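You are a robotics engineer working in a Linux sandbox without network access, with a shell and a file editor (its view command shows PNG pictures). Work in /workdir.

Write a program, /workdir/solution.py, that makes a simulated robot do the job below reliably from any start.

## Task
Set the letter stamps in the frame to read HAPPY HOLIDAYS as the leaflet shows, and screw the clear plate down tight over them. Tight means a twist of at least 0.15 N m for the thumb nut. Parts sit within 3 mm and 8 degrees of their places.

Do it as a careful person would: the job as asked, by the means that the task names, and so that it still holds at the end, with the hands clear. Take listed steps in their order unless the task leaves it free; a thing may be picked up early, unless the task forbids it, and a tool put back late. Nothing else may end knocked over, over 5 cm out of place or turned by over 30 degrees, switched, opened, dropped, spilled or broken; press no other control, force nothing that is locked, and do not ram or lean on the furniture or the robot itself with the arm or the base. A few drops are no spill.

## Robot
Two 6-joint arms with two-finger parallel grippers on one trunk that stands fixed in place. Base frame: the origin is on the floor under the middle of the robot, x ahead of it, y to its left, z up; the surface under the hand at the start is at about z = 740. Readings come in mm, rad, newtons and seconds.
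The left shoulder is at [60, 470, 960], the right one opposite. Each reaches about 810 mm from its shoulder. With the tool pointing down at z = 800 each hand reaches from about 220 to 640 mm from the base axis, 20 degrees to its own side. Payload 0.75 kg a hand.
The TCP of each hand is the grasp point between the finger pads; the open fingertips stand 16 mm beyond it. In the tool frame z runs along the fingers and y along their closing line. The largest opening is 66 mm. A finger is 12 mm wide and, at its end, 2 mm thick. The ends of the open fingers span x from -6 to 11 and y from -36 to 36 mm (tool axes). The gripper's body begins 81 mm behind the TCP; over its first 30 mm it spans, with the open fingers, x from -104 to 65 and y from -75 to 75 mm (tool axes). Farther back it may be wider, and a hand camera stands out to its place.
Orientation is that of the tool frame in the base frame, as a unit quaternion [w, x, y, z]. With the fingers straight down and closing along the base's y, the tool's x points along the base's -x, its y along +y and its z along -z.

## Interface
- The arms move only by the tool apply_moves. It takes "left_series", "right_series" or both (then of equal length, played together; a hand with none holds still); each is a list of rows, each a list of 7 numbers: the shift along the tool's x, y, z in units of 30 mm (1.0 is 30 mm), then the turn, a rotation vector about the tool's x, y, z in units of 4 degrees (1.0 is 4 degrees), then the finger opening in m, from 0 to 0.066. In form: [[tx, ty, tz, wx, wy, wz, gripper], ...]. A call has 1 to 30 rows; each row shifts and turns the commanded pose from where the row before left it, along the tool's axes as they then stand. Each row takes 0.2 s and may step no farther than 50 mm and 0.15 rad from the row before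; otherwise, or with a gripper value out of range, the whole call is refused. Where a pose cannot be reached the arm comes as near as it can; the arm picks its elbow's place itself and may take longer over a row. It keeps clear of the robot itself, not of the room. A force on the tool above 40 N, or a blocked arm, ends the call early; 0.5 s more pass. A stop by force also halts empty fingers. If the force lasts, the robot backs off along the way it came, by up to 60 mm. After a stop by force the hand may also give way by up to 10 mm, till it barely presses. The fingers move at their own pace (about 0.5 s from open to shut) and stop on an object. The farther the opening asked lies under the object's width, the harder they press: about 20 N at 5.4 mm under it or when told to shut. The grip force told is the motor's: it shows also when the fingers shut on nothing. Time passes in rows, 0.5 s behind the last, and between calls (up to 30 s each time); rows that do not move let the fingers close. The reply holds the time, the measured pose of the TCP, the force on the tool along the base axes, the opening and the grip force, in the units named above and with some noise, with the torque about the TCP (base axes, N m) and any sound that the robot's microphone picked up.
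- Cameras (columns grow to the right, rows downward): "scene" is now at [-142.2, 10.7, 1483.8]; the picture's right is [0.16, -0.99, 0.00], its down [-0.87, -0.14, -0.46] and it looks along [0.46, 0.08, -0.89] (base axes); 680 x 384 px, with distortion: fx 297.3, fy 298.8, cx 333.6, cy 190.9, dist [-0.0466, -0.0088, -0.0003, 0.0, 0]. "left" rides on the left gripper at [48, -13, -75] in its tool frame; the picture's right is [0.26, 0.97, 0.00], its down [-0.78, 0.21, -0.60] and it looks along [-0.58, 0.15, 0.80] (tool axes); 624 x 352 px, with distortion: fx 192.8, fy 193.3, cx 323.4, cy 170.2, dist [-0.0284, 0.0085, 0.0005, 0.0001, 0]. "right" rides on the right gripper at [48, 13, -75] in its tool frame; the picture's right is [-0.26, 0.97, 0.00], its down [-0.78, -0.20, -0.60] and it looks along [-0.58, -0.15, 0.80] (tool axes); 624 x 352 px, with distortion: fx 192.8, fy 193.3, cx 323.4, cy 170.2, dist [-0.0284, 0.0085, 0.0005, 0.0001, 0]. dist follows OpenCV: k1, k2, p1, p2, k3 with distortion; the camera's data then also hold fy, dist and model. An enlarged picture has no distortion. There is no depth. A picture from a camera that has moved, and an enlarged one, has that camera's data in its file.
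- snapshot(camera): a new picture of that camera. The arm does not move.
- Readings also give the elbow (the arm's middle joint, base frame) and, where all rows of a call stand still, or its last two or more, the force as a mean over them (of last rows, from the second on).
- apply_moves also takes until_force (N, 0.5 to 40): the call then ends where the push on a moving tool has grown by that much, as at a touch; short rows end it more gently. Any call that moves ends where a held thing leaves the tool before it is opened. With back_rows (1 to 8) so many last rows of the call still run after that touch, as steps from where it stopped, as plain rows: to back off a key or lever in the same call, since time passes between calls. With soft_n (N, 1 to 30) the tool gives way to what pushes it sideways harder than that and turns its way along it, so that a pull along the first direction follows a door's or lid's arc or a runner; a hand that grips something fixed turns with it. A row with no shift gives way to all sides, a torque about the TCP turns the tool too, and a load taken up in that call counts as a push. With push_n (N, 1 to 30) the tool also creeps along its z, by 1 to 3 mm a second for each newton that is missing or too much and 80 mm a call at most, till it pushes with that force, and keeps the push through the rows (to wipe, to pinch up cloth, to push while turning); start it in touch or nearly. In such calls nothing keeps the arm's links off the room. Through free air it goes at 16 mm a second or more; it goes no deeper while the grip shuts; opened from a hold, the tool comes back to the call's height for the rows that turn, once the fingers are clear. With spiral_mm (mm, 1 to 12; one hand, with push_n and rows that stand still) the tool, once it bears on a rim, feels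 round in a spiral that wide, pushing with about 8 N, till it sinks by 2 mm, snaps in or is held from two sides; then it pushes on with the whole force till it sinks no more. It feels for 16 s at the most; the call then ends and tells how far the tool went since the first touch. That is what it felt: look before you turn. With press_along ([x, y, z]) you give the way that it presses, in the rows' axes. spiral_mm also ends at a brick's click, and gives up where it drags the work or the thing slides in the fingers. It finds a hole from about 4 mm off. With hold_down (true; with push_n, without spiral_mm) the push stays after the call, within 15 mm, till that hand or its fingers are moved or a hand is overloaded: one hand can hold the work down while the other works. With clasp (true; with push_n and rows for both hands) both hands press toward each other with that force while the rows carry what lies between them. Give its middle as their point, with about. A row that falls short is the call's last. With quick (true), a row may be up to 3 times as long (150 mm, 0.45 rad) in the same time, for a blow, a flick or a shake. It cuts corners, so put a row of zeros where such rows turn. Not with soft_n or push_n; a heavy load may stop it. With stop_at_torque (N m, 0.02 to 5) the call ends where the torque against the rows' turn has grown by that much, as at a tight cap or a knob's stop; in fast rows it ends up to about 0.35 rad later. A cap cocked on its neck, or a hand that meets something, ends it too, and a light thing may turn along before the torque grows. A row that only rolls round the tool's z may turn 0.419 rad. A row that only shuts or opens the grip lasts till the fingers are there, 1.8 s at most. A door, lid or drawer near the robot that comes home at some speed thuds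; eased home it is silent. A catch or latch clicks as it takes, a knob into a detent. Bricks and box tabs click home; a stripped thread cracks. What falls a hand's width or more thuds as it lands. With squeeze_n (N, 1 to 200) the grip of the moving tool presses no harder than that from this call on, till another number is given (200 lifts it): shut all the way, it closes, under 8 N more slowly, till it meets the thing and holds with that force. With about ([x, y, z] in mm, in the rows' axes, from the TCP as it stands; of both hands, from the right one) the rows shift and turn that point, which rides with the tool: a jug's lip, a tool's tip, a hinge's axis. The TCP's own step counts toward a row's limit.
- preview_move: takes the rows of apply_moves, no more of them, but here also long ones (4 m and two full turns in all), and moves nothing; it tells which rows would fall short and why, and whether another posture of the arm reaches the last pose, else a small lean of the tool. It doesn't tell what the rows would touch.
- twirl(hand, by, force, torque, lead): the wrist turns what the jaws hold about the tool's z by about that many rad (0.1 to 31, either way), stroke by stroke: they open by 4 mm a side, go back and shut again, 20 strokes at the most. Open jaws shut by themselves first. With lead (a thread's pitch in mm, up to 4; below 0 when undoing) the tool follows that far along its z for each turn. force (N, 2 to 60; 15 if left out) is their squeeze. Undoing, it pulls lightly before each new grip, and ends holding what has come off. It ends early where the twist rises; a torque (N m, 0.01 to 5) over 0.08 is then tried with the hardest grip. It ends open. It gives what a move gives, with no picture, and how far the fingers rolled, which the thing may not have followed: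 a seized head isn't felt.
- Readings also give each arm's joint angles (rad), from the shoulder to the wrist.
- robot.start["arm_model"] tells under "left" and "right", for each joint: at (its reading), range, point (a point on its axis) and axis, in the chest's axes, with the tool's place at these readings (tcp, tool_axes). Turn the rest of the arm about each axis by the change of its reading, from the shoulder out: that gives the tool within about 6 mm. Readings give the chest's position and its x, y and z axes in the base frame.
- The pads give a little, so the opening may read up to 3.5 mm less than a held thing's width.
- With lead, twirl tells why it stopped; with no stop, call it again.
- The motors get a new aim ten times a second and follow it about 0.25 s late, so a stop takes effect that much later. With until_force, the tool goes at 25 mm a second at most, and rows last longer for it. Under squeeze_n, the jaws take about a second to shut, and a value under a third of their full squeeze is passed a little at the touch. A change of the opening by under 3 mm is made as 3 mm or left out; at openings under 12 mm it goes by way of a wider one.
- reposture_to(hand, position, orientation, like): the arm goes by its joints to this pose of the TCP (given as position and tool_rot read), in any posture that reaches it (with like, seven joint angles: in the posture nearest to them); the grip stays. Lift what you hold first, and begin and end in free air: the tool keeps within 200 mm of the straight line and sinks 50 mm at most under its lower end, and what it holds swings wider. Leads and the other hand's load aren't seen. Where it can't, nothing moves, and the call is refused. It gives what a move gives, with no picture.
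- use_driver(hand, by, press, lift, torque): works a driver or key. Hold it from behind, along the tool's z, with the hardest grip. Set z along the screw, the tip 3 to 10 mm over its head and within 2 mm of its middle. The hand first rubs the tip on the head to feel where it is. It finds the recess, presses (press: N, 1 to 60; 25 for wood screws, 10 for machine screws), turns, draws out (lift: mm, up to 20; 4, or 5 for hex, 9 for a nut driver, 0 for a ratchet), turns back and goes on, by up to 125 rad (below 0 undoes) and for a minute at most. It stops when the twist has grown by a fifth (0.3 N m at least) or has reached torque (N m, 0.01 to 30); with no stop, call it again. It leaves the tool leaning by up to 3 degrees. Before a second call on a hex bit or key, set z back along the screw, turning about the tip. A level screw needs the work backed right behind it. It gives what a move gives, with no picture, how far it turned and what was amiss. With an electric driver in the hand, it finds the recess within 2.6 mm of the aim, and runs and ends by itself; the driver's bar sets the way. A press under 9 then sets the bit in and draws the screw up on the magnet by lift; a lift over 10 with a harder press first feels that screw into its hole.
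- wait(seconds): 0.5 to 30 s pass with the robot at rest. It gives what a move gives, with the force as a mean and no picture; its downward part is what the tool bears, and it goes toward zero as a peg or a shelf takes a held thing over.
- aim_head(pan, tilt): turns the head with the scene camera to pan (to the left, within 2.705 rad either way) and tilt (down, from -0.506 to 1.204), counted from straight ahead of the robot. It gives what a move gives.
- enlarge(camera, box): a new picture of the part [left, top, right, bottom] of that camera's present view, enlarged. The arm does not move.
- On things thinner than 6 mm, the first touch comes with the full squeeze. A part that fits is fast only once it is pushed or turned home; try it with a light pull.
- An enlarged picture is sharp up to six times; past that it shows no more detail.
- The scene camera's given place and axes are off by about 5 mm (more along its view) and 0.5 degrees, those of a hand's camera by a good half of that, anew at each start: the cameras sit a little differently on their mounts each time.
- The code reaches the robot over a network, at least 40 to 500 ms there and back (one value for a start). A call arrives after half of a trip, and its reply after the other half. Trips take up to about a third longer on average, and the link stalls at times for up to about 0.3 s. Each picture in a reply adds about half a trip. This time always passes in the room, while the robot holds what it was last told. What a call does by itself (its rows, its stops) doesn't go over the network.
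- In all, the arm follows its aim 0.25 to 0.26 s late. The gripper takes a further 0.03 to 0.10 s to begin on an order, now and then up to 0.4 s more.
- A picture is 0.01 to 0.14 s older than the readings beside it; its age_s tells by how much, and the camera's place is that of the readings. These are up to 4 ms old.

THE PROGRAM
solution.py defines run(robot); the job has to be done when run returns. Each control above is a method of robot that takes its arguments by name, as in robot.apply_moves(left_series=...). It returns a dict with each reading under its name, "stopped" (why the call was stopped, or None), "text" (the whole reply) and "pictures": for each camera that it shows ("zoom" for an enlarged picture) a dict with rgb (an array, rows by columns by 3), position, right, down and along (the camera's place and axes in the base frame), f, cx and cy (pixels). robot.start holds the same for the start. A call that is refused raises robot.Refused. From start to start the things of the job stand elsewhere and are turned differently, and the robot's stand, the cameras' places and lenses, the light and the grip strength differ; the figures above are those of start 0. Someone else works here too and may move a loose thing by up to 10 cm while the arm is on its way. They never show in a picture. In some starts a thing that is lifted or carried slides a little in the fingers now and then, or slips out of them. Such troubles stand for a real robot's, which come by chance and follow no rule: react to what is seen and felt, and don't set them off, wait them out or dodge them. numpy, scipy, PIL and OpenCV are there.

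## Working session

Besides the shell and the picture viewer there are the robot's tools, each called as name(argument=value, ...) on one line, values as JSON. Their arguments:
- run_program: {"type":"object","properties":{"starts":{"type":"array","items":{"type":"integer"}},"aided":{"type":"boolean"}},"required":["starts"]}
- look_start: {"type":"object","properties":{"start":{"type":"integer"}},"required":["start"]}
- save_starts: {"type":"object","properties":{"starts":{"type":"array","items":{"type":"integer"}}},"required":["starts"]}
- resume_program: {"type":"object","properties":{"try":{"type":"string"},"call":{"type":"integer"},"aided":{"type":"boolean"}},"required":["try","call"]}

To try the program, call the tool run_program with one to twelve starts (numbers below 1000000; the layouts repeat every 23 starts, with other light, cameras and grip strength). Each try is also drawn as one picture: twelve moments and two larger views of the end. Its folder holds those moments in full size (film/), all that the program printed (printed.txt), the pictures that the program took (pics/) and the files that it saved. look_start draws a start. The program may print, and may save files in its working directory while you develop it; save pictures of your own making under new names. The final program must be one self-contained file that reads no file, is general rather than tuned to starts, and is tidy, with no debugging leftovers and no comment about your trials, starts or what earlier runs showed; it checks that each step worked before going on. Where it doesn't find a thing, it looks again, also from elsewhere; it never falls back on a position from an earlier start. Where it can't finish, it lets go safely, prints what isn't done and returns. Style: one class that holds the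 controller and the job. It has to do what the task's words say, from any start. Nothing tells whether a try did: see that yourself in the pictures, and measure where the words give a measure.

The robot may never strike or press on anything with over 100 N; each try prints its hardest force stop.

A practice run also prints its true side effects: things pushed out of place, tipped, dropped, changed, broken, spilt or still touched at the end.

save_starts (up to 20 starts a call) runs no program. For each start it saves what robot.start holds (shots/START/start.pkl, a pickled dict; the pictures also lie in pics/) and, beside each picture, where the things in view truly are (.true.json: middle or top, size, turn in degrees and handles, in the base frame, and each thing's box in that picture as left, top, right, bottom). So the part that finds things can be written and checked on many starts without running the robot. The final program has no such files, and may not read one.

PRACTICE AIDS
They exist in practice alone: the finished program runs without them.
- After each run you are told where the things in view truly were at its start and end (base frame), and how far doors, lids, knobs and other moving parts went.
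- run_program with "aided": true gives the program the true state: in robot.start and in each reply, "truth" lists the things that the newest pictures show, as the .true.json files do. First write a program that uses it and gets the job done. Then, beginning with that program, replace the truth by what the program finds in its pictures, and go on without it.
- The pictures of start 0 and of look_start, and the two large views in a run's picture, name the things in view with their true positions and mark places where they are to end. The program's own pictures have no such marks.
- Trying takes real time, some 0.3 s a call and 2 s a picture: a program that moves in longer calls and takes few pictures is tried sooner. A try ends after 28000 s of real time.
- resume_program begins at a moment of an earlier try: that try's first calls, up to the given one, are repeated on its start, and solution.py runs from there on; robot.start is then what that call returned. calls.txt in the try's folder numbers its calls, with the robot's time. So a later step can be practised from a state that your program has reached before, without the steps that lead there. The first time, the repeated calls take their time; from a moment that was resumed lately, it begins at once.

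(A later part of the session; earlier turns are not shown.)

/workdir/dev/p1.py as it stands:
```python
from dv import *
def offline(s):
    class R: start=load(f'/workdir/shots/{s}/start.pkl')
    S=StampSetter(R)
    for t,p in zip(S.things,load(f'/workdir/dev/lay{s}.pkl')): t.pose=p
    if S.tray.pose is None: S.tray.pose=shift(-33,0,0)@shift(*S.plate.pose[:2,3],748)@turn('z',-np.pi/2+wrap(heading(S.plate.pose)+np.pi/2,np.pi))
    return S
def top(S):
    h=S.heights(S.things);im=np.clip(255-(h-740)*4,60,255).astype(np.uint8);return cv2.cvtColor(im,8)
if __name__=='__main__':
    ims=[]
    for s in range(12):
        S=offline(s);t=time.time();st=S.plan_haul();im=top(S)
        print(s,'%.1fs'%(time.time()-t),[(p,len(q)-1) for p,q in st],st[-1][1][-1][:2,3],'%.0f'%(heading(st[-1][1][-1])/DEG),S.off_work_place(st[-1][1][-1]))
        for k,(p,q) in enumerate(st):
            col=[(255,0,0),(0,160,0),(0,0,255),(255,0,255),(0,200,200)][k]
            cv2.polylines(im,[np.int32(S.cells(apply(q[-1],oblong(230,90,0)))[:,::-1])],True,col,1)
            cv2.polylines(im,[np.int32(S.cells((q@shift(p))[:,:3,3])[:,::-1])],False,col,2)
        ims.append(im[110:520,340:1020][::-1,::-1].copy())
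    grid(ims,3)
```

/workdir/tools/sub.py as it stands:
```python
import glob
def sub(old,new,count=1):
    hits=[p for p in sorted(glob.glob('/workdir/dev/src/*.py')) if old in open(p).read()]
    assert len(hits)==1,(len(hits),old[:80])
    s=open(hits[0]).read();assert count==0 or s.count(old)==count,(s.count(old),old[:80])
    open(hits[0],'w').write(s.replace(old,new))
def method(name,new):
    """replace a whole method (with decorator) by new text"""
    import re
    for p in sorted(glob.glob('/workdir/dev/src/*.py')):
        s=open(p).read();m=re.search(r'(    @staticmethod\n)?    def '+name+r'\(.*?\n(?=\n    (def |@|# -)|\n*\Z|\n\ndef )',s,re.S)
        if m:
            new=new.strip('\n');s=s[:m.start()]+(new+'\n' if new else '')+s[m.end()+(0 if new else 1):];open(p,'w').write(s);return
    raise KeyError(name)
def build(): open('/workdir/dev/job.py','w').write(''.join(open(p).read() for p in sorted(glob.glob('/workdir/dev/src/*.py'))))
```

```bash
cd /workdir; sed -n '1,135p' runs/015_start0/log.txt | cut -c1-210
```

```text
[0 0s] ===== prepare
[4 3s]   m1 fingers 0.84 [362.1, 250.7, 1030.5] y179.8 t179.3 d [-4.4, -2.2, -2.5] 0.2
[6 4s]   m2 fingers 0.85 [342.6, -72.4, 1021.7] y-179.8 t179.3 d [-3.4, 1.9, -1.6] 0.0
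[21 37s]   m3 frame 0.71 [503.1, 8.9, 753.9] y159.4 t4.0 d [14.4, 16.3, -2.6] 5.6 TRUE [495.0, -1.0, 764.0] 164.0
[23 43s]   m4 frame 0.82 [498.9, -19.8, 770.6] y158.4 t3.6 d [10.1, -12.4, 14.1] 6.1 TRUE [495.0, -1.0, 764.0] 164.0
[25 48s]   m5 frame 0.78 [498.6, -0.7, 758.1] y158.9 t2.9 d [9.8, 6.8, 1.6] 5.3 TRUE [495.0, -1.0, 764.0] 164.0
[27 53s]   m6 frame 0.80 [474.7, -2.8, 746.6] y157.4 t3.9 d [-14.0, 4.7, -9.9] 7.1 TRUE [495.0, -1.0, 764.0] 164.0
[29 60s]   m7 frame 0.73 [504.5, 5.9, 761.2] y159.3 t3.0 d [15.7, 13.3, 4.7] 5.0 TRUE [495.0, -1.0, 764.0] 164.0
[32 71s]   m8 rack 0.70 [554.6, 285.5, 765.3] y84.7 t3.3 d [9.1, 12.5, 0.3] 6.0
[34 76s]   m9 rack 0.34 [533.5, 265.5, 757.8] y83.4 t1.9 d [-12.0, -7.5, -7.2] 6.6
[38 91s]   m10 frame 0.89 [494.1, 2.9, 759.6] y163.2 t1.0 d [5.3, 10.3, 3.1] 1.0 TRUE [495.0, -1.0, 764.0] 164.0
[40 98s]   m11 frame 0.90 [498.8, -1.4, 759.2] y162.7 t0.3 d [10.0, 6.0, 2.7] 0.8 TRUE [495.0, -1.0, 764.0] 164.0
[42 103s]   m12 frame 0.93 [496.9, 0.9, 759.3] y163.1 t0.2 d [8.1, 8.3, 2.8] 0.3 TRUE [495.0, -1.0, 764.0] 164.0
[44 108s]   m13 frame 0.91 [493.6, -0.7, 758.2] y163.3 t0.9 d [4.8, 6.7, 1.7] 0.9 TRUE [495.0, -1.0, 764.0] 164.0
[46 113s]   m14 frame 0.88 [494.6, 1.1, 759.9] y163.0 t0.8 d [5.9, 8.5, 3.4] 0.9 TRUE [495.0, -1.0, 764.0] 164.0
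[49 126s]   m15 tray 0.62 [531.9, -252.8, 747.6] y-89.3 t1.0 d [5.4, 9.5, -0.4] 1.1
[51 133s]   m16 tray 0.61 [533.6, -254.0, 748.5] y-89.1 t0.7 d [7.2, 8.3, 0.5] 0.7
[51 133s] left off [ 0.95 -0.03  0.   -2.98 -0.39 -3.39] tip [1.54 0.04 1.48] mount [ 0.94  4.85  0.73 -0.3   0.09 -0.26]
[51 133s] right off [-0.21  0.19 -0.14 -0.22  0.4  -0.53] tip [1.72 0.19 1.44] mount [-1.41  3.41  0.87 -0.31  0.21  0.07]
[51 133s] head [-1.65 -1.43  4.55  0.14 -0.19  0.02] ['[496.3, -2.6, 756.7] y163.4 t0.0', '[552.0, 278.5, 764.7] y89.8 t0.0', '[532.6, -257.3, 746.8] y-88.8 t0.0', '[692.8, 11.6, 744.9] y-89.1 t0.2']
[60 141s] SURVEY leaflet [697.6, 16.8, 745.1] y-89.3 t0.1; clear plate [563.1, -257.1, 776.8] y91.2 t0.0; stamp H [680.7, 271.2, 763.0] y101.4 t0.0; stamp A [662.4, 147.7, 763.0] y29.4 t0.0; stamp P [433.9, 236
[60 141s]   overview m17
[60 141s] ===== haul
[60 141s]  DRAW 100.0 11 [496.3, -2.6, 756.5] y163.4 t0.0 -> [369.6, 68.8, 756.5] y150.4 t0.0
[63 157s]   m18 frame 0.76 [496.3, -3.0, 756.1] y163.4 t0.2 d [-0.1, -0.3, -0.4] 0.2 TRUE [495.0, -1.0, 764.0] 164.0
[66 162s]   settle 2 [1.7, 0.1, 2.4] -> [0.6, 0.8, 1.4] 0.39
[71 170s]   settle 4 [0.6, -1.6, 1.9] -> [-0.4, 0.3, -0.2] 0.08
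[72 171s]   gap 0.0 15.5 20.0
[73 171s] STOPPED apply_moves stopped in row 12 (left hand): the held thing left the tool; the commanded pose is now the measured one
[74 176s] !!! TROUBLE stopped in row 12 (left hand): the held thing left the tool; the commanded pose is now the measured one
[75 177s]   gap 11 11.2 0.0
[86 189s] SURVEY frame [440.7, 25.2, 758.5] y161.8 t0.1
[86 189s]   overview m19
[86 189s]  plan stamp H left lean 0 depth 3.5 w18  [-0.69, -0.85, 1.64, 0.05, 0.79, 2.34] 0.2s
[89 204s]   m20 stamp H 0.79 [387.0, 212.5, 759.8] y-170.8 t0.6 d [-0.5, -1.2, -3.2] 2.1 v [0.0, -19.0, -0.5, -19.1] TRUE [386.0, 215.0, 755.0] -171.0
[89 204s]  plan stamp H left lean -1 depth 3.5 w18  [-0.69, -0.84, 1.64, 0.06, 0.77, 2.35] 0.2s
[93 211s]   settle 3 [1.5, -0.9, 1.7] -> [-0.4, 0.8, -0.2] 0.35
[98 218s]   settle 4 [-1.2, 0.1, -1.2] -> [-0.0, 0.0, 0.6] 0.81
[99 220s]   gap 0.0 17.3 19.8
[101 222s]   m21 stamp H 0.86 [387.1, 211.8, 794.2] y-169.9 t0.5 d [-0.2, -0.5, 0.6] 1.0 v [0.0, -19.7, -0.4, -19.7] TRUE [386.0, 214.0, 789.0] -170.0
[101 222s]   grip True [1.2, 0.3, 10.4] moved [-0.3, 0.5, -0.6] [0.1, -0.0, -1.0]
[101 222s]  plan stamp H left lean 0 True [300.0, 330.0, 763.0] y0.0 t0.0 [-0.55, -1.12, 2.18, 0.07, 0.52, -0.48] 0.1s
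[103 229s]   m22 stamp H 0.89 [301.0, 330.2, 795.7] y0.2 t0.6 d [0.0, -0.0, -2.6] 0.5 v [0.0, -18.5, -0.4, -18.5] TRUE [298.0, 332.0, 790.0] 0.0
[103 229s]   grip True [1.2, 0.3, 13.1] moved [-0.0, -0.0, 2.6] [-0.4, -0.3, 0.0]
[105 232s]   settle 1 [1.0, -0.5, 0.7] -> [0.2, 0.9, 0.7] 0.17
[107 236s]   gap 28 28.1 0.0
[108 238s]  DRAW 100.0 9 [440.7, 25.2, 756.5] y161.8 t0.0 -> [388.4, 99.4, 756.5] y133.2 t0.0
[110 244s]   m23 frame 0.77 [441.9, 24.5, 756.1] y161.8 t0.3 d [1.2, -0.7, -0.4] 0.3 TRUE [440.0, 27.0, 764.0] 162.0
[111 246s]   settle 0 [0.8, 0.3, 0.3] -> [0.8, 0.3, 0.3] 0.25
[114 252s]   settle 2 [0.8, 0.2, -0.1] -> [0.6, 0.4, 0.1] 0.36
[115 253s]   gap 0.0 15.5 20.0
[117 258s]   gap 26 26.6 0.0
[119 260s]   m24 frame 0.74 [393.1, 99.5, 756.4] y134.5 t0.1 d [3.7, 1.1, -0.1] 1.1 TRUE [392.0, 102.0, 764.0] 135.0
[119 260s]  DRAWN [393.1, 99.5, 756.4] y134.5 t0.1
[119 260s]  DRAW -100.0 7 [393.1, 99.5, 756.5] y134.5 t0.0 -> [351.0, 101.9, 756.5] y105.2 t0.0
[121 266s]   m25 frame 0.78 [394.1, 99.9, 756.7] y134.3 t0.1 d [0.9, 0.4, 0.2] 0.2 TRUE [392.0, 102.0, 764.0] 135.0
[122 269s]   settle 0 [1.0, -0.4, 0.8] -> [1.0, -0.4, 0.8] 0.25
[124 272s]   settle 1 [1.0, -0.1, 1.6] -> [-0.1, 0.2, 0.1] 0.11
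[125 273s]   gap 0.0 15.5 20.0
[127 278s]   gap 26 26.6 0.0
[129 280s]   m26 frame 0.81 [346.3, 97.5, 756.6] y109.6 t0.1 d [-4.3, -3.6, 0.1] 4.2 TRUE [344.0, 100.0, 764.0] 110.0
[129 280s]  DRAWN [346.3, 97.5, 756.6] y109.6 t0.1
[129 280s]  DRAW -100.0 5 [346.3, 97.5, 756.5] y109.6 t0.0 -> [338.4, 52.4, 756.5] y95.3 t0.0
[134 301s]   m27 frame 0.90 [346.4, 99.0, 756.9] y109.5 t0.1 d [0.2, 1.6, 0.4] 0.1 TRUE [344.0, 100.0, 764.0] 110.0
[141 312s]   settle 6 [1.6, -0.7, -3.1] -> [-0.8, 0.9, 0.1] 0.26
[143 315s]   settle 1 [2.0, -0.2, 2.5] -> [0.5, -0.6, 0.0] 0.26
[144 316s]   gap 0.0 15.8 19.3
[146 320s]   gap 27 26.6 0.0
[148 323s]   m28 frame 0.92 [330.0, 61.7, 757.1] y98.3 t0.0 d [-5.4, 4.6, 0.6] 2.9 TRUE [328.0, 63.0, 764.0] 99.0
[148 323s]  DRAWN [330.0, 61.7, 757.1] y98.3 t0.0
[148 323s] ===== H
[148 323s]  plan stamp H left lean 20 depth 0.5 w18  [-0.39, -0.23, 0.45, 0.26, 1.08, -0.58] 0.9s
[152 340s]   m29 stamp H 0.79 [682.2, 272.5, 760.6] y99.7 t0.2 d [1.5, 1.4, -2.4] 1.7 v [0.0, -18.3, -0.4, -18.3] TRUE [679.0, 273.0, 755.0] 100.0
[152 340s]  plan stamp H left lean 20 depth 0.5 w18  [-0.38, -0.22, 0.44, 0.25, 1.07, -0.54] 0.8s
[153 343s]   settle 0 [0.2, 0.1, 0.2] -> [0.2, 0.1, 0.2] 0.32
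[156 348s]   settle 2 [2.0, -0.9, 3.4] -> [0.4, 0.1, 0.5] 0.45
[157 349s]   gap 0.0 17.3 20.7
[159 351s]   m30 stamp H 0.71 [682.6, 271.4, 798.6] y99.6 t0.9 d [0.1, 0.1, 2.7] 0.7 v [0.0, -17.8, -0.0, -17.7] TRUE [680.0, 272.0, 792.0] 100.0
[159 351s]   grip True [1.4, 0.2, 14.0] moved [-1.0, 0.1, -2.5] [0.6, -0.3, -0.3]
[159 351s]  plan stamp H left lean 20 True [316.3, 17.2, 764.1] y98.3 t0.0 [-1.21, -0.6, 1.19, 0.47, 0.96, -1.52] 0.0s
[161 356s]   m31 stamp H 0.81 [316.8, 18.5, 799.6] y98.7 t1.2 d [0.7, 0.1, -1.0] 0.4 v [-0.0, -3.9, 0.0, -3.9] TRUE [313.0, 20.0, 795.0] 99.0
[161 356s]   grip True [1.0, 0.2, 15.1] moved [-0.4, -0.0, 1.1] [-0.4, -0.1, -0.1]
[161 356s]   m32 frame 0.76 [330.4, 61.0, 756.7] y98.3 t0.1 d [0.5, -0.7, 0.2] 0.1 TRUE [328.0, 63.0, 764.0] 99.0
[168 367s]   settle 6 [0.1, 1.8, 0.3] -> [1.1, -1.8, 2.2] 0.12
[169 367s]   m33 stamp H 0.81 [315.4, 18.6, 781.2] y97.9 t0.4 d [-0.6, -0.2, 0.7] 0.7 v [0.0, -4.8, -0.0, -4.8] TRUE [313.0, 20.0, 776.0] 99.0
[169 367s]   grip True [1.3, 0.1, 14.2] moved [0.3, -0.1, -0.9] [0.6, 0.1, 0.4]
[169 367s]   m34 frame 0.77 [330.1, 61.0, 756.4] y98.3 t0.1 d [-1.4, -0.1, -0.1] 1.5 TRUE [328.0, 63.0, 764.0] 99.0
[175 376s]   settle 6 [1.0, -2.2, 1.3] -> [-0.5, 0.6, 0.1] 0.21
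[176 378s]   sink miss [0.5, -0.8, 2.1] F [1.6, -4.7, -0.1]
[177 380s]   sink miss [0.3, -0.6, 1.1] F [0.4, 2.2, -0.8]
[178 381s]   gap 28 28.1 0.0
[180 384s]   m35 frame 0.74 [330.2, 61.1, 756.3] y98.3 t0.1 d [-1.0, -0.0, -0.2] 1.5 TRUE [328.0, 63.0, 764.0] 99.0
[180 384s]   m36 stamp H 0.78 [317.8, 16.7, 761.2] y99.0 t0.6 d [1.1, 0.7, -1.9] 0.9 v [0.0, -7.9, -0.1, -7.9] TRUE [314.0, 18.0, 757.0] 99.0
[180 384s] !!! TROUBLE it does not sit right
[181 385s]   gap 39 39.2 0.0
[182 388s]  plan stamp H left lean 1 depth 0.5 w18  [-1.07, -0.55, 1.05, 0.06, 1.08, -1.16] 0.0s
[184 390s]   m37 stamp H 0.84 [316.9, 16.7, 761.7] y98.9 t0.2 d [-0.9, 0.0, 0.5] 0.4 v [0.0, -18.8, -0.3, -18.9] TRUE [314.0, 18.0, 757.0] 99.0
[184 390s]  plan stamp H left lean 0 depth 0.5 w18  [-1.07, -0.56, 1.06, 0.05, 1.08, -1.15] 0.0s
[185 392s]   settle 0 [-0.1, -0.5, -0.9] -> [-0.1, -0.5, -0.9] 0.28
[189 398s]   settle 3 [0.1, -1.1, 1.3] -> [0.0, -0.2, 0.5] 0.33
[190 400s]   gap 0.0 17.3 20.0
[192 402s]   m38 stamp H 0.83 [317.1, 15.9, 797.5] y98.6 t0.9 d [-0.7, 0.4, 0.8] 0.9 v [0.0, -18.0, -0.6, -18.1] TRUE [315.0, 17.0, 792.0] 99.0
[192 402s]   grip True [2.3, 0.3, 13.5] moved [0.6, 0.5, -0.8] [0.5, 0.7, 0.1]
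[192 402s]  plan stamp H left lean 1 True [316.6, 16.6, 763.4] y98.3 t0.1 [-1.07, -0.56, 1.06, 0.07, 1.08, -1.15] 0.0s
[194 404s]   m39 stamp H 0.84 [318.0, 15.7, 805.0] y98.2 t0.6 d [0.2, 0.0, -0.8] 0.5 v [0.0, -11.5, -0.1, -11.5] TRUE [316.0, 17.0, 800.0] 98.0
[194 404s]   grip True [2.1, 0.3, 14.2] moved [-0.2, 0.0, 0.8] [-0.2, -0.5, -0.0]
[194 404s]   m40 frame 0.79 [330.2, 61.0, 756.5] y98.3 t0.2 d [-0.0, -0.1, -0.0] 0.2 TRUE [328.0, 63.0, 764.0] 99.0
[196 408s]   settle 1 [-0.3, 1.6, -0.0] -> [0.0, 0.3, 1.0] 0.08
[197 408s]   m41 stamp H 0.79 [316.5, 16.9, 780.9] y98.0 t1.0 d [0.2, 0.1, -0.4] 1.2 v [0.0, -11.9, -0.3, -12.0] TRUE [314.0, 18.0, 777.0] 98.0
[197 408s]   grip True [1.8, 0.3, 14.6] moved [-0.2, 0.1, 0.4] [0.4, 1.1, 0.3]
[197 408s]   m42 frame 0.78 [330.0, 61.2, 756.3] y98.3 t0.1 d [-1.3, 0.0, -0.2] 1.5 TRUE [328.0, 63.0, 764.0] 99.0
[202 415s]   settle 5 [-0.5, -0.3, 1.4] -> [0.1, 0.1, -0.4] 0.31
[203 418s]   sink miss [1.0, -0.6, 3.1] F [0.5, -1.9, 0.8]
[204 420s]   sink miss [0.4, 0.3, 0.8] F [-1.3, 1.8, -1.8]
[205 421s]   gap 28 28.1 0.1
[207 423s]   m43 frame 0.80 [329.8, 61.6, 756.5] y98.3 t0.2 d [-1.3, 0.3, -0.0] 1.5 TRUE [328.0, 63.0, 764.0] 98.0
[207 423s]   m44 stamp H 0.83 [316.7, 17.6, 761.1] y98.3 t0.5 d [-0.0, 0.6, -1.5] 0.6 v [0.0, -12.2, -0.2, -12.3] TRUE [314.0, 19.0, 757.0] 98.0
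[207 423s] !!! TROUBLE it does not sit right
[208 425s]   gap 39 38.9 0.1
[209 427s]  plan stamp H left lean 1 depth 0.5 w18  [-1.07, -0.56, 1.06, 0.06, 1.08, -1.14] 0.0s
[211 428s]   m45 stamp H 0.86 [316.7, 17.5, 761.9] y98.2 t0.1 d [0.0, -0.1, 0.8] 0.5 v [0.0, -18.9, -0.3, -19.0] TRUE [314.0, 19.0, 757.0] 98.0
[211 428s]  plan stamp H left lean 0 depth 0.5 w18  [-1.07, -0.56, 1.07, 0.05, 1.07, -1.13] 0.0s
[212 431s]   settle 0 [-0.5, 0.3, 1.8] -> [-0.5, 0.3, 1.8] 0.12
[214 434s]   settle 1 [-0.6, 0.5, -1.6] -> [0.4, -0.6, 0.6] 0.18
[215 435s]   gap 0.0 17.3 20.2
[217 438s]   m46 stamp H 0.89 [318.0, 16.0, 798.3] y98.2 t1.4 d [-0.7, 0.3, 0.4] 1.2 v [0.0, -17.9, -0.4, -18.1] TRUE [316.0, 17.0, 793.0] 98.0
[217 438s]   grip True [2.0, 0.3, 13.8] moved [0.7, 0.4, -0.4] [1.0, 0.7, -0.1]
[217 438s]  plan stamp H left lean 1 True [316.1, 17.2, 763.4] y98.3 t0.2 [-1.08, -0.55, 1.05, 0.08, 1.09, -1.16] 0.0s
[219 439s]   m47 stamp H 0.80 [318.8, 17.2, 804.8] y98.2 t0.4 d [0.1, -0.1, -0.2] 0.3 v [0.0, -10.9, -0.3, -11.0] TRUE [317.0, 19.0, 799.0] 98.0
[219 439s]   grip True [1.9, 0.2, 14.0] moved [-0.1, -0.1, 0.2] [-0.2, -0.2, 0.1]
[219 439s]   m48 frame 0.79 [329.7, 62.3, 756.6] y98.3 t0.2 d [-0.1, 0.7, 0.1] 0.2 TRUE [328.0, 64.0, 764.0] 98.0
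[223 446s]   settle 3 [0.2, 1.0, 0.4] -> [0.8, 0.3, -1.1] 0.13
[224 446s]   m49 stamp H 0.79 [315.8, 18.2, 783.4] y98.1 t0.9 d [0.3, 0.2, -0.8] 0.8 v [0.0, -12.2, -0.3, -12.2] TRUE [313.0, 19.0, 779.0] 98.0
[224 446s]   grip True [1.6, 0.3, 14.8] moved [-0.3, 0.1, 0.8] [0.3, 0.8, 0.1]
[224 446s]   m50 frame 0.77 [329.9, 62.3, 756.3] y98.3 t0.1 d [-1.0, -0.1, -0.2] 1.5 TRUE [328.0, 64.0, 764.0] 98.0
```

```bash
cd /workdir && ls && wc -l dev/src/*.py && cat dev/src/00_head.py dev/src/10_class.py
```

```text
dev
pics
runs
shots
solution.py
start0
tools
view
  159 dev/src/00_head.py
  234 dev/src/10_class.py
   77 dev/src/20_models.py
  235 dev/src/30_vision.py
  242 dev/src/40_survey.py
  132 dev/src/50_plan.py
  182 dev/src/60_handle.py
 1261 total
"""Set letter stamps to HAPPY HOLIDAYS in their frame and screw the clear plate down over them.

Lengths are in mm and angles in rad; a pose is a 4 x 4 matrix in the base frame.
"""
from types import SimpleNamespace as Bag

import cv2
import numpy as np
from numpy.linalg import inv, norm
from scipy.optimize import least_squares
from scipy.spatial import ConvexHull
from scipy.spatial.transform import Rotation

DEG = np.pi / 180
TABLE, TABLE_SIDE = 740.0, 690.0

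# Head colour (log red/green, log yellow/blue, brightness against the table), ink (1 white, -1 black)
# and outline (tenths of a mm) of each letter.
LETTERS = {
    "H": ((-0.40, 0.11, 0.5), 1, "-46,54 -46,-54 -23,-54 -23,-8 23,-8 23,-54 46,-54 46,54 23,54 23,11 -23,11 -23,54"),
    "A": ((1.00, 0.42, 0.5), 1, "-13,54 -52,-54 -29,-54 -20,-27 20,-27 29,-54 52,-54 13,54 | 0,36 15,-9 -15,-9"),
    "P": ((0.40, 0.07, 0.8), -1, "-43,54 -43,-54 -21,-54 -21,-16 15,-15 29,-9 38,0 43,12 43,27 38,40 26,50 10,54"
                                 " | -21,36 3,37 16,33 22,22 19,8 7,1 -21,1"),
    "Y": ((0.36, 0.42, 0.45), 1, "-48,54 -11,-10 -11,-54 11,-54 11,-10 48,54 25,54 0,9 -25,54"),
    "O": ((0.58, 0.75, 0.7), 1, "0,55 24,51 42,38 51,20 54,0 51,-20 42,-38 24,-51 0,-55 -24,-51 -42,-38 -51,-20 -54,0"
                                " -51,20 -42,38 -24,51 | 0,37 17,32 27,21 31,0 27,-21 17,-32 0,-37 -17,-32 -27,-21"
                                " -31,0 -27,21 -17,32"),
    "L": ((0.34, -0.30, 0.7), 1, "-40,54 -40,-54 40,-54 40,-36 -17,-36 -17,54"),
    "I": ((0.24, 0.98, 0.8), -1, "-11,54 -11,-54 11,-54 11,54"),
    "D": ((-0.17, -0.42, 0.6), 1, "-47,54 -47,-54 4,-54 30,-44 42,-28 48,-4 45,20 37,36 24,47 5,54"
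                                  " | -25,36 -3,36 16,27 25,6 23,-15 14,-29 -3,-36 -25,-36"),
    "S": ((-0.37, -0.14, 0.8), -1, "-22,51 -36,42 -41,23 -34,5 18,-12 24,-23 16,-36 -6,-38 -19,-34 -25,-23 -45,-26"
                                   " -35,-45 -16,-53 10,-54 30,-49 42,-37 45,-20 35,0 -14,15 -21,27 -1,39 15,35 21,26"
                                   " 42,29 32,47 4,55"),
}
POCKETS = [(letter, (i - (len(word) - 1) / 2) * 21.0, y)
           for word, y in (("HAPPY", 20.0), ("HOLIDAYS", -20.0)) for i, letter in enumerate(word)]
STUDS = (-100.0, 100.0)

# Joints from the waist to the wrist's roll: the range that is used, and how far their readings are off as a rule.
JOINT_LOW = np.array([-2.0, -2.9, 0.24, -1.7, 0.16, -2.95])
JOINT_HIGH = np.array([2.0, -0.175, 2.8, 1.7, 2.1, 2.95])
JOINT_ERROR = np.array([0.8, 0.5, 0.6, 2.5, 1.5, 0.8]) * DEG

# How far a fitted pose may stray from its guess, as shifts and turns in the base axes.
LEVEL = np.array([10, 10, 0.3, 0.001, 0.001, 0.2])
FLAT = np.array([10, 10, 4, 0.004, 0.004, 0.2])
RESTING = np.array([10, 10, 5, 0.05, 0.05, 0.2])
FREE = np.array([10, 10, 10, 0.1, 0.1, 0.2])

# The map of heights: its corner, its cell, and the robot's stand on it.
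MAP_CORNER, MAP_CELL, MAP_SHAPE = np.array([0.0, -900.0]), 1.5, (700, 1200)
STAND_FRONT, STAND_TOP = 190.0, 845.0

# Where the frame is worked on, in reach of both hands from straight above, and where parts are set down on their way.
WORK_PLACE = np.array([340.0, 45.0])
STOP_PLACES = np.array([(250, 0), (420, 70), (420, 0), (340, 260), (340, -200)])
ASIDE_PLACES = np.array([(300, 330), (300, -280)])
HOVER = 35.0
STEEPEST = 56 * DEG
REGRASP_COST = 5.0


def shift(x=0.0, y=0.0, z=0.0):
    x, y, z = np.broadcast_arrays(x, y, z)
    pose = np.tile(np.eye(4), x.shape + (1, 1))
    pose[..., 0, 3], pose[..., 1, 3], pose[..., 2, 3] = x, y, z
    return pose


def turn(axis, angle):
    i, j = {"x": (1, 2), "y": (2, 0), "z": (0, 1)}[axis]
    pose = np.tile(np.eye(4), np.shape(angle) + (1, 1))
    pose[..., i, i] = pose[..., j, j] = np.cos(angle)
    pose[..., j, i], pose[..., i, j] = np.sin(angle), -np.sin(angle)
    return pose


def from_vector(vector):
    """The pose of a shift and a rotation vector."""
    pose = shift(*vector[:3])
    pose[:3, :3] = Rotation.from_rotvec(vector[3:]).as_matrix()
    return pose


def to_vector(pose):
    return np.concatenate([pose[..., :3, 3], Rotation.from_matrix(pose[..., :3, :3]).as_rotvec()], -1)


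def apply(pose, points):
    return np.asarray(points, float) @ np.swapaxes(pose[..., :3, :3], -1, -2) + pose[..., None, :3, 3]


def heading(pose):
    return np.arctan2(pose[..., 1, 0], pose[..., 0, 0])


def apart(a, b):
    """The distance and the angle between two poses."""
    vector = to_vector(inv(a) @ b)
    return norm(vector[..., :3], axis=-1), norm(vector[..., 3:], axis=-1)


def wrap(angle, period=2 * np.pi):
    return (angle + period / 2) % period - period / 2


def ring(radius, z, x=0.0, corners=16):
    angles = np.arange(corners) * 2 * np.pi / corners
    return np.c_[x + radius * np.cos(angles), radius * np.sin(angles), np.full(corners, z)]


def oblong(length, width, z, x=0.0, y=0.0, cut=0.0):
    corners = [(1, 1), (-1, 1), (-1, -1), (1, -1)]
    cuts = [[(0, cut), (cut, 0)][::a * b] if cut else [(0, 0)] for a, b in corners]
    return np.array([(x + a * (length / 2 - u), y + b * (width / 2 - v), z)
                     for (a, b), pairs in zip(corners, cuts) for u, v in pairs])


def solid(*rings, crease=0.5):
    """A convex body. Edges flatter than the crease (a cosine) show only on its silhouette."""
    points = np.vstack(rings)
    hull = ConvexHull(points)
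    normals = hull.equations[:, :3]
    edges = [(*points[np.delete(hull.simplices[i], k)], normals[i], normals[j], normals[i] @ normals[j] < crease)
             for i, neighbours in enumerate(hull.neighbors) for k, j in enumerate(neighbours)
             if i < j and normals[i] @ normals[j] < 0.9999]
    triangles = points[hull.simplices]
    areas = norm(np.cross(triangles[:, 1] - triangles[:, 0], triangles[:, 2] - triangles[:, 0]), axis=1)
    mixes = np.array([(4, 1, 1), (1, 4, 1), (1, 1, 4), (3, 3, 1), (3, 1, 3), (1, 3, 3)])
    skin = (mixes / mixes.sum(1, keepdims=True) @ triangles[areas > 0.2 * areas.max()]).reshape(-1, 3)
    return Bag(points=points, planes=np.unique(hull.equations.round(5), axis=0), edges=edges, skin=skin)


def block(length, width, low, high, x=0.0, y=0.0, cut=0.0, bevel=0.0):
    levels = [(low, bevel), (low + bevel, 0), (high - bevel, 0), (high, bevel)] if bevel else [(low, 0), (high, 0)]
    return solid(*[oblong(length - 2 * inset, width - 2 * inset, z, x, y, cut) for z, inset in levels])


def shape(solids, marks, spacing, **traits):
    """Bodies and the outlines marked on them, with all their edges sampled for matching against pictures."""
    edges = [edge for body in solids for edge in body.edges]
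    for mark in marks:
        normal = np.cross(mark - mark.mean(0), np.roll(mark, -1, 0) - mark.mean(0)).sum(0)
        normal *= np.sign(normal[2]) / norm(normal)
        edges += [(a, b, normal, normal, True) for a, b in zip(mark, np.roll(mark, -1, 0))]
    samples = []
    for a, b, left, right, sharp in edges:
        length = norm(b - a)
        count = int(length / spacing + 0.6)
        samples += [(a + (b - a) * (k + 0.7) / (count + 0.4), (b - a) / length, left, right, sharp)
                    for k in range(count)]
    points, tangents, left, right, sharp = map(np.array, zip(*samples))
    bulk = traits.pop("bulk", solids + traits.pop("clear", []))
    corners = np.vstack([body.points for body in bulk])
    return Bag(solids=solids, bulk=bulk, corners=corners, radius=norm(corners, axis=1).max(), points=points,
               tangents=tangents, left=left, right=right, sharp=sharp, **{"colour": None, "glyph": None, **traits})


class StampSetter:
    """The controller of both arms, and the job."""

    def __init__(self, robot):
        self.robot = robot
        self.reply = robot.start
        self.arms = [self.make_arm("left", 1), self.make_arm("right", -1)]
        self.frame, self.rack, self.tray, self.leaflet, self.plate = map(self.make_thing, (
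            self.frame_model(), self.rack_model(), self.tray_model(), self.leaflet_model(), self.plate_model()))
        self.stamps = [self.make_thing(self.stamp_model(letter)) for letter, _, _ in POCKETS]
        self.nuts = [self.make_thing(self.nut_model()) for _ in STUDS]
        self.parts = [self.plate] + self.stamps + self.nuts
        self.fixtures = [self.frame, self.rack, self.tray, self.leaflet]
        self.things = self.fixtures + self.parts
        self.head = self.head_error = np.eye(4)

    @staticmethod
    def make_thing(model):
        """pose is None while the thing is not found; seat is its pose in the frame once it is set there."""
        return Bag(model=model, pose=None, seat=None, votes=np.zeros(4))

    def make_arm(self, name, side):
        start = self.robot.start
        chain = start["arm_model"][name]
        shoulder, elbow, wrist = (np.array(chain["point"][i]) for i in (1, 3, 5))
        arm = Bag(name=name, side=side, shoulder=shift(*shoulder + start["chest position"]), offsets=np.zeros(6),
                  links=(norm(elbow - shoulder), norm(wrist - elbow), norm(chain["tcp"] - wrist)),
                  tip=np.eye(4), drag=np.zeros((2, 6)), gap=66.0, held=None, grip=None, parked=False)
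        arm.joints = arm.command = self.inverse(arm, self.reading(arm))
        arm.mount = arm.told_mount = inv(self.reading(arm)) @ self.camera_pose(start["pictures"][name])
        return arm

    @staticmethod
    def check(condition, trouble):
        if not condition:
            raise RuntimeError(trouble)

    # ---------------------------------------------------------------- the arms

    def reading(self, arm):
        pose = shift(*self.reply[arm.name + "_position"])
        pose[:3, :3] = Rotation.from_quat(np.roll(self.reply[arm.name + "_tool_rot"], -1)).as_matrix()
        return pose

    @staticmethod
    def forward(arm, joints):
        waist, lift, elbow, twist, pitch, roll = np.moveaxis(joints, -1, 0)
        upper, fore, hand = arm.links
        return (arm.shoulder @ turn("z", waist) @ turn("y", lift) @ shift(upper) @ turn("y", elbow) @ shift(fore)
                @ turn("x", twist) @ turn("y", pitch) @ turn("x", roll) @ shift(hand) @ turn("y", np.pi / 2))

    @staticmethod
    def inverse(arm, pose):
        """The joints for a tool pose, elbow up. Out of reach, the elbow comes out straight."""
        upper, fore, hand = arm.links
        pose = inv(arm.shoulder) @ pose @ turn("y", -np.pi / 2)
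        wrist = pose[..., :3, 3] - hand * pose[..., :3, 0]
        span = norm(wrist, axis=-1)
        waist = np.arctan2(wrist[..., 1], wrist[..., 0])
        elbow = np.arccos(np.clip((span ** 2 - upper ** 2 - fore ** 2) / (2 * upper * fore), -1, 1))
        lift = -np.arcsin(wrist[..., 2] / span) - np.arctan2(fore * np.sin(elbow), upper + fore * np.cos(elbow))
        rest = turn("y", -lift - elbow) @ turn("z", -waist) @ pose
        return np.stack([waist, lift, elbow, np.arctan2(rest[..., 1, 0], -rest[..., 2, 0]),
                         np.arccos(np.clip(rest[..., 0, 0], -1, 1)), np.arctan2(rest[..., 0, 1], rest[..., 0, 2])], -1)

    def tool(self, arm, joints=None):
        """Where the tool truly is, at the present joint readings or at others."""
        return self.forward(arm, (arm.joints if joints is None else joints) + arm.offsets) @ arm.tip

    def solve(self, arm, pose):
        """The joint readings that truly bring the tool to a pose."""
        return self.inverse(arm, pose @ inv(arm.tip)) - arm.offsets

    @staticmethod
    def within(joints, grace=0.0):
        return ((joints > JOINT_LOW - grace) & (joints < JOINT_HIGH + grace)).all(-1)

    def take_reply(self, reply):
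        self.reply = reply
        for arm in self.arms:
            arm.joints = self.inverse(arm, self.reading(arm))
            if arm.held and self.gap(arm) < arm.held.model.width - 6:
                arm.held.pose = arm.held = None
            elif arm.held:
                arm.held.pose = self.tool(arm) @ arm.grip

    def gap(self, arm):
        return self.reply[arm.name + "_finger_gap"]

    def friction(self, arm, joints):
        """How far each joint's command has to lead it to slide it backward, and forward."""
        lever = norm((self.forward(arm, joints) @ [0, 0, -110, 1] - arm.shoulder[:, 3])[..., :2], axis=-1)[..., None]
        middle = lever * [0, -4e-5, 0, 0, 0, 0] + [0, 0, -0.002, 0, 0, 0]
        half = lever * [0, 2e-5, 0, 0, 0, 0] + [0.003, 0.010, 0.010, 0.006, 0.005, 0.004]
        return middle - half + arm.drag[0], middle + half + arm.drag[1]

    def anchor(self, arm):
        """Make the robot's commanded pose a known one that holds the arm where it is."""
        arm.command = arm.joints + sum(self.friction(arm, arm.joints)) / 2
        pose = self.forward(arm, arm.command)
        self.take_reply(self.robot.reposture_to(
            hand=arm.name, position=pose[:3, 3].tolist(), like=list(self.reply[arm.name + "_joint angles"]),
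            orientation=np.roll(Rotation.from_matrix(pose[:3, :3]).as_quat(), 1).tolist()))

    def send(self, arm, commands):
        """Play joint commands as rows."""
        poses = [self.forward(arm, arm.command)]
        for a, b in zip([arm.command, *commands], commands):
            distance, angle = apart(self.forward(arm, a), self.forward(arm, b))
            count = int(max(distance / 42, angle / 0.13)) + 1
            poses += list(self.forward(arm, np.linspace(a, b, count + 1)[1:]))
        steps = to_vector(inv(poses[:-1]) @ np.array(poses[1:])) / np.repeat([30, 4 * DEG], 3)
        rows = np.c_[steps, np.full(len(steps), arm.gap / 1000)].tolist()
        arm.command, arm.parked, held = commands[-1], False, arm.held
        for first in range(0, len(rows), 30):
            self.take_reply(self.robot.apply_moves(**{arm.name + "_series": rows[first:first + 30]}))
            trouble = "it slipped out of the fingers" if arm.held is not held else self.reply["stopped"]
            if trouble:
                self.anchor(arm)
            self.check(not trouble, trouble)

    def drive(self, arm, path, free=True):
        """Follow joint waypoints, leading each joint by its friction. A move through free air teaches the friction."""
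        path = np.clip(np.atleast_2d(path), JOINT_LOW - 0.06, JOINT_HIGH + [0.06, 0.015, 0.06, 0.06, 0.06, 0.06])
        ways = np.clip(np.diff([arm.joints, *path], axis=0) / 0.0004, -1, 1)
        backward, onward = self.friction(arm, path)
        resting = path + (onward + backward) / 2
        leading = resting + ways * (onward - backward) / 2
        self.send(arm, [*leading, leading[-1], resting[-1]])
        miss = path[-1] - arm.joints
        if free and abs(miss).max() < 0.03:
            arm.drag = np.clip(arm.drag + 0.6 * miss * [ways[-1] == -1, ways[-1] == 1], -0.025, 0.025)

    def glide(self, arm, pose, step=8.0, free=True):
        """Take the tool straight to a pose, in steps of this length."""
        here = self.tool(arm)
        change = to_vector(inv(here) @ pose)
        count = int(max(norm(change[:3]) / step, norm(change[3:]) / (step / 100))) + 1
        poses = np.array([here @ from_vector(change * k / count) for k in range(1, count + 1)])
        self.drive(arm, self.solve(arm, poses), free)

    def settle(self, arm, pose, across=0.5, angle=0.4 * DEG):
        """Correct the tool in free air till it stands at a pose, or nearly."""
        for _ in range(6):
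            here = self.tool(arm)
            miss = pose[:3, 3] - here[:3, 3]
            if apart(here, pose)[1] > angle:
                goal = self.solve(arm, pose)
            elif norm(miss * [1, 1, 0.4]) > across:
                nudged = self.tool(arm, arm.joints + 1e-4 * np.eye(6)[:3])[:, :3, 3] - here[:3, 3]
                goal = arm.joints + np.r_[np.linalg.solve(nudged.T / 1e-4, miss), 0, 0, 0]
            else:
                break
            self.drive(arm, goal)

    def set_gap(self, arm, gap):
        """Open or shut the fingers. Returns the gap that they reach."""
        arm.gap = gap
        self.send(arm, [arm.command])
        return self.gap(arm)

    def travel(self, arm, pose):
        """Go to a pose over everything in the way, with the other arm out of the way."""
        for other in self.arms:
            if other is not arm:
                self.park(other)
        self.swing(arm, pose)

    def swing(self, arm, pose):
        goal = self.solve(arm, pose)
        count = int(max(abs(goal - arm.joints) / [0.06, 0.06, 0.08, 0.1, 0.1, 0.11])) + 2
        poses = self.tool(arm, np.linspace(arm.joints, goal, count))
        ground = self.ground(arm.held)
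        room = self.headroom(ground.wide, poses, self.hand_points(arm.gap))
        if arm.held:
            room = np.minimum(room, self.headroom(ground.wide, poses @ arm.grip, arm.held.model.corners))
        rise = 18 - room.min()
        if rise > 4 and apart(poses[0], pose)[0] > 15:
            slope = shift(z=np.linspace(0, min(rise, 150), int(rise / 15) + 2)[:, None])
            poses = np.vstack([slope[1:, 0] @ poses[0], slope[-1] @ poses[1:], slope[-2::-1, 0] @ pose])
        else:
            poses = poses[1:]
        self.drive(arm, self.solve(arm, poses))

    def park(self, arm):
        """Take the hand aside, out of the head camera's view and out of the other arm's way."""
        if not arm.parked:
            pose = shift(150, 700 * arm.side, 1030) @ turn("z", arm.side * np.pi / 4) @ turn("y", np.pi)
            self.swing(arm, pose)
            arm.parked = True

    # ---------------------------------------------------------------- room to move in

    @staticmethod
    def cells(points):
        return np.clip(np.round((points[..., :2] - MAP_CORNER) / MAP_CELL).astype(int), 0, np.array(MAP_SHAPE) - 1)

    def heights(self, things):
        """A map of how high these things and the robot's stand rise."""
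        heights = np.full(MAP_SHAPE, TABLE, np.float32)
        heights[:int(STAND_FRONT / MAP_CELL)] = STAND_TOP
        bodies = [apply(thing.pose, body.points) for thing in things if thing.pose is not None for body in thing.model.bulk]
        for points in sorted(bodies, key=lambda points: points[:, 2].max()):
            cv2.fillConvexPoly(heights, cv2.convexHull(np.int32(self.cells(points)[:, ::-1])), points[:, 2].max())
        return heights

    def ground(self, but=None):
        """The heights of all things but one and what is set in it, grown by a tight and by a wide margin."""
        heights = self.heights([thing for thing in self.things
                                if thing is not but and (but is not self.frame or thing.seat is None)])
        return Bag(heights=heights, tight=cv2.dilate(heights, np.ones((3, 3))),
                   wide=cv2.dilate(heights, cv2.getStructuringElement(cv2.MORPH_ELLIPSE, (13, 13))))

    def headroom(self, heights, poses, points):
        """For each pose, how far the lowest of these points on it stays above a map of heights."""
        world = apply(poses, points)
        cells = self.cells(world)
        return (world[..., 2] - heights[cells[..., 0], cells[..., 1]]).min(-1)

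    @staticmethod
    def finger_points(gap):
        back = np.array([0, 3, 6, 10, 15, 22, 30, 40, 52, 66, 82])[:, None, None]
        tips = np.array([(-3.2, 1.6, 15.2), (1.6, 1.6, 15.4), (6.5, 1.6, 15.5), (-3.2, 0, 15.2), (6.5, 0, 15.5)])
        slopes = np.array([(-0.37, 0.44, -1), (-0.1, 0.44, -1), (0.19, 0.44, -1), (-0.37, 0.1, -1), (0.19, 0.1, -1)])
        points = (tips + back * slopes).reshape(-1, 3) + np.multiply.outer(gap, [[0, 0.5, 0]])
        return np.concatenate([points, points * [1, -1, 1]], -2)

    @staticmethod
    def body_points():
        return np.array([(x, y, z) for x in np.linspace(-104, 65, 9) for y in np.linspace(-75, 75, 9)
                         for z in (-81, -111, -150) if z == -81 or x in (-104, 65)])

    def hand_points(self, gap):
        return np.vstack([self.finger_points(gap), self.body_points()])
```

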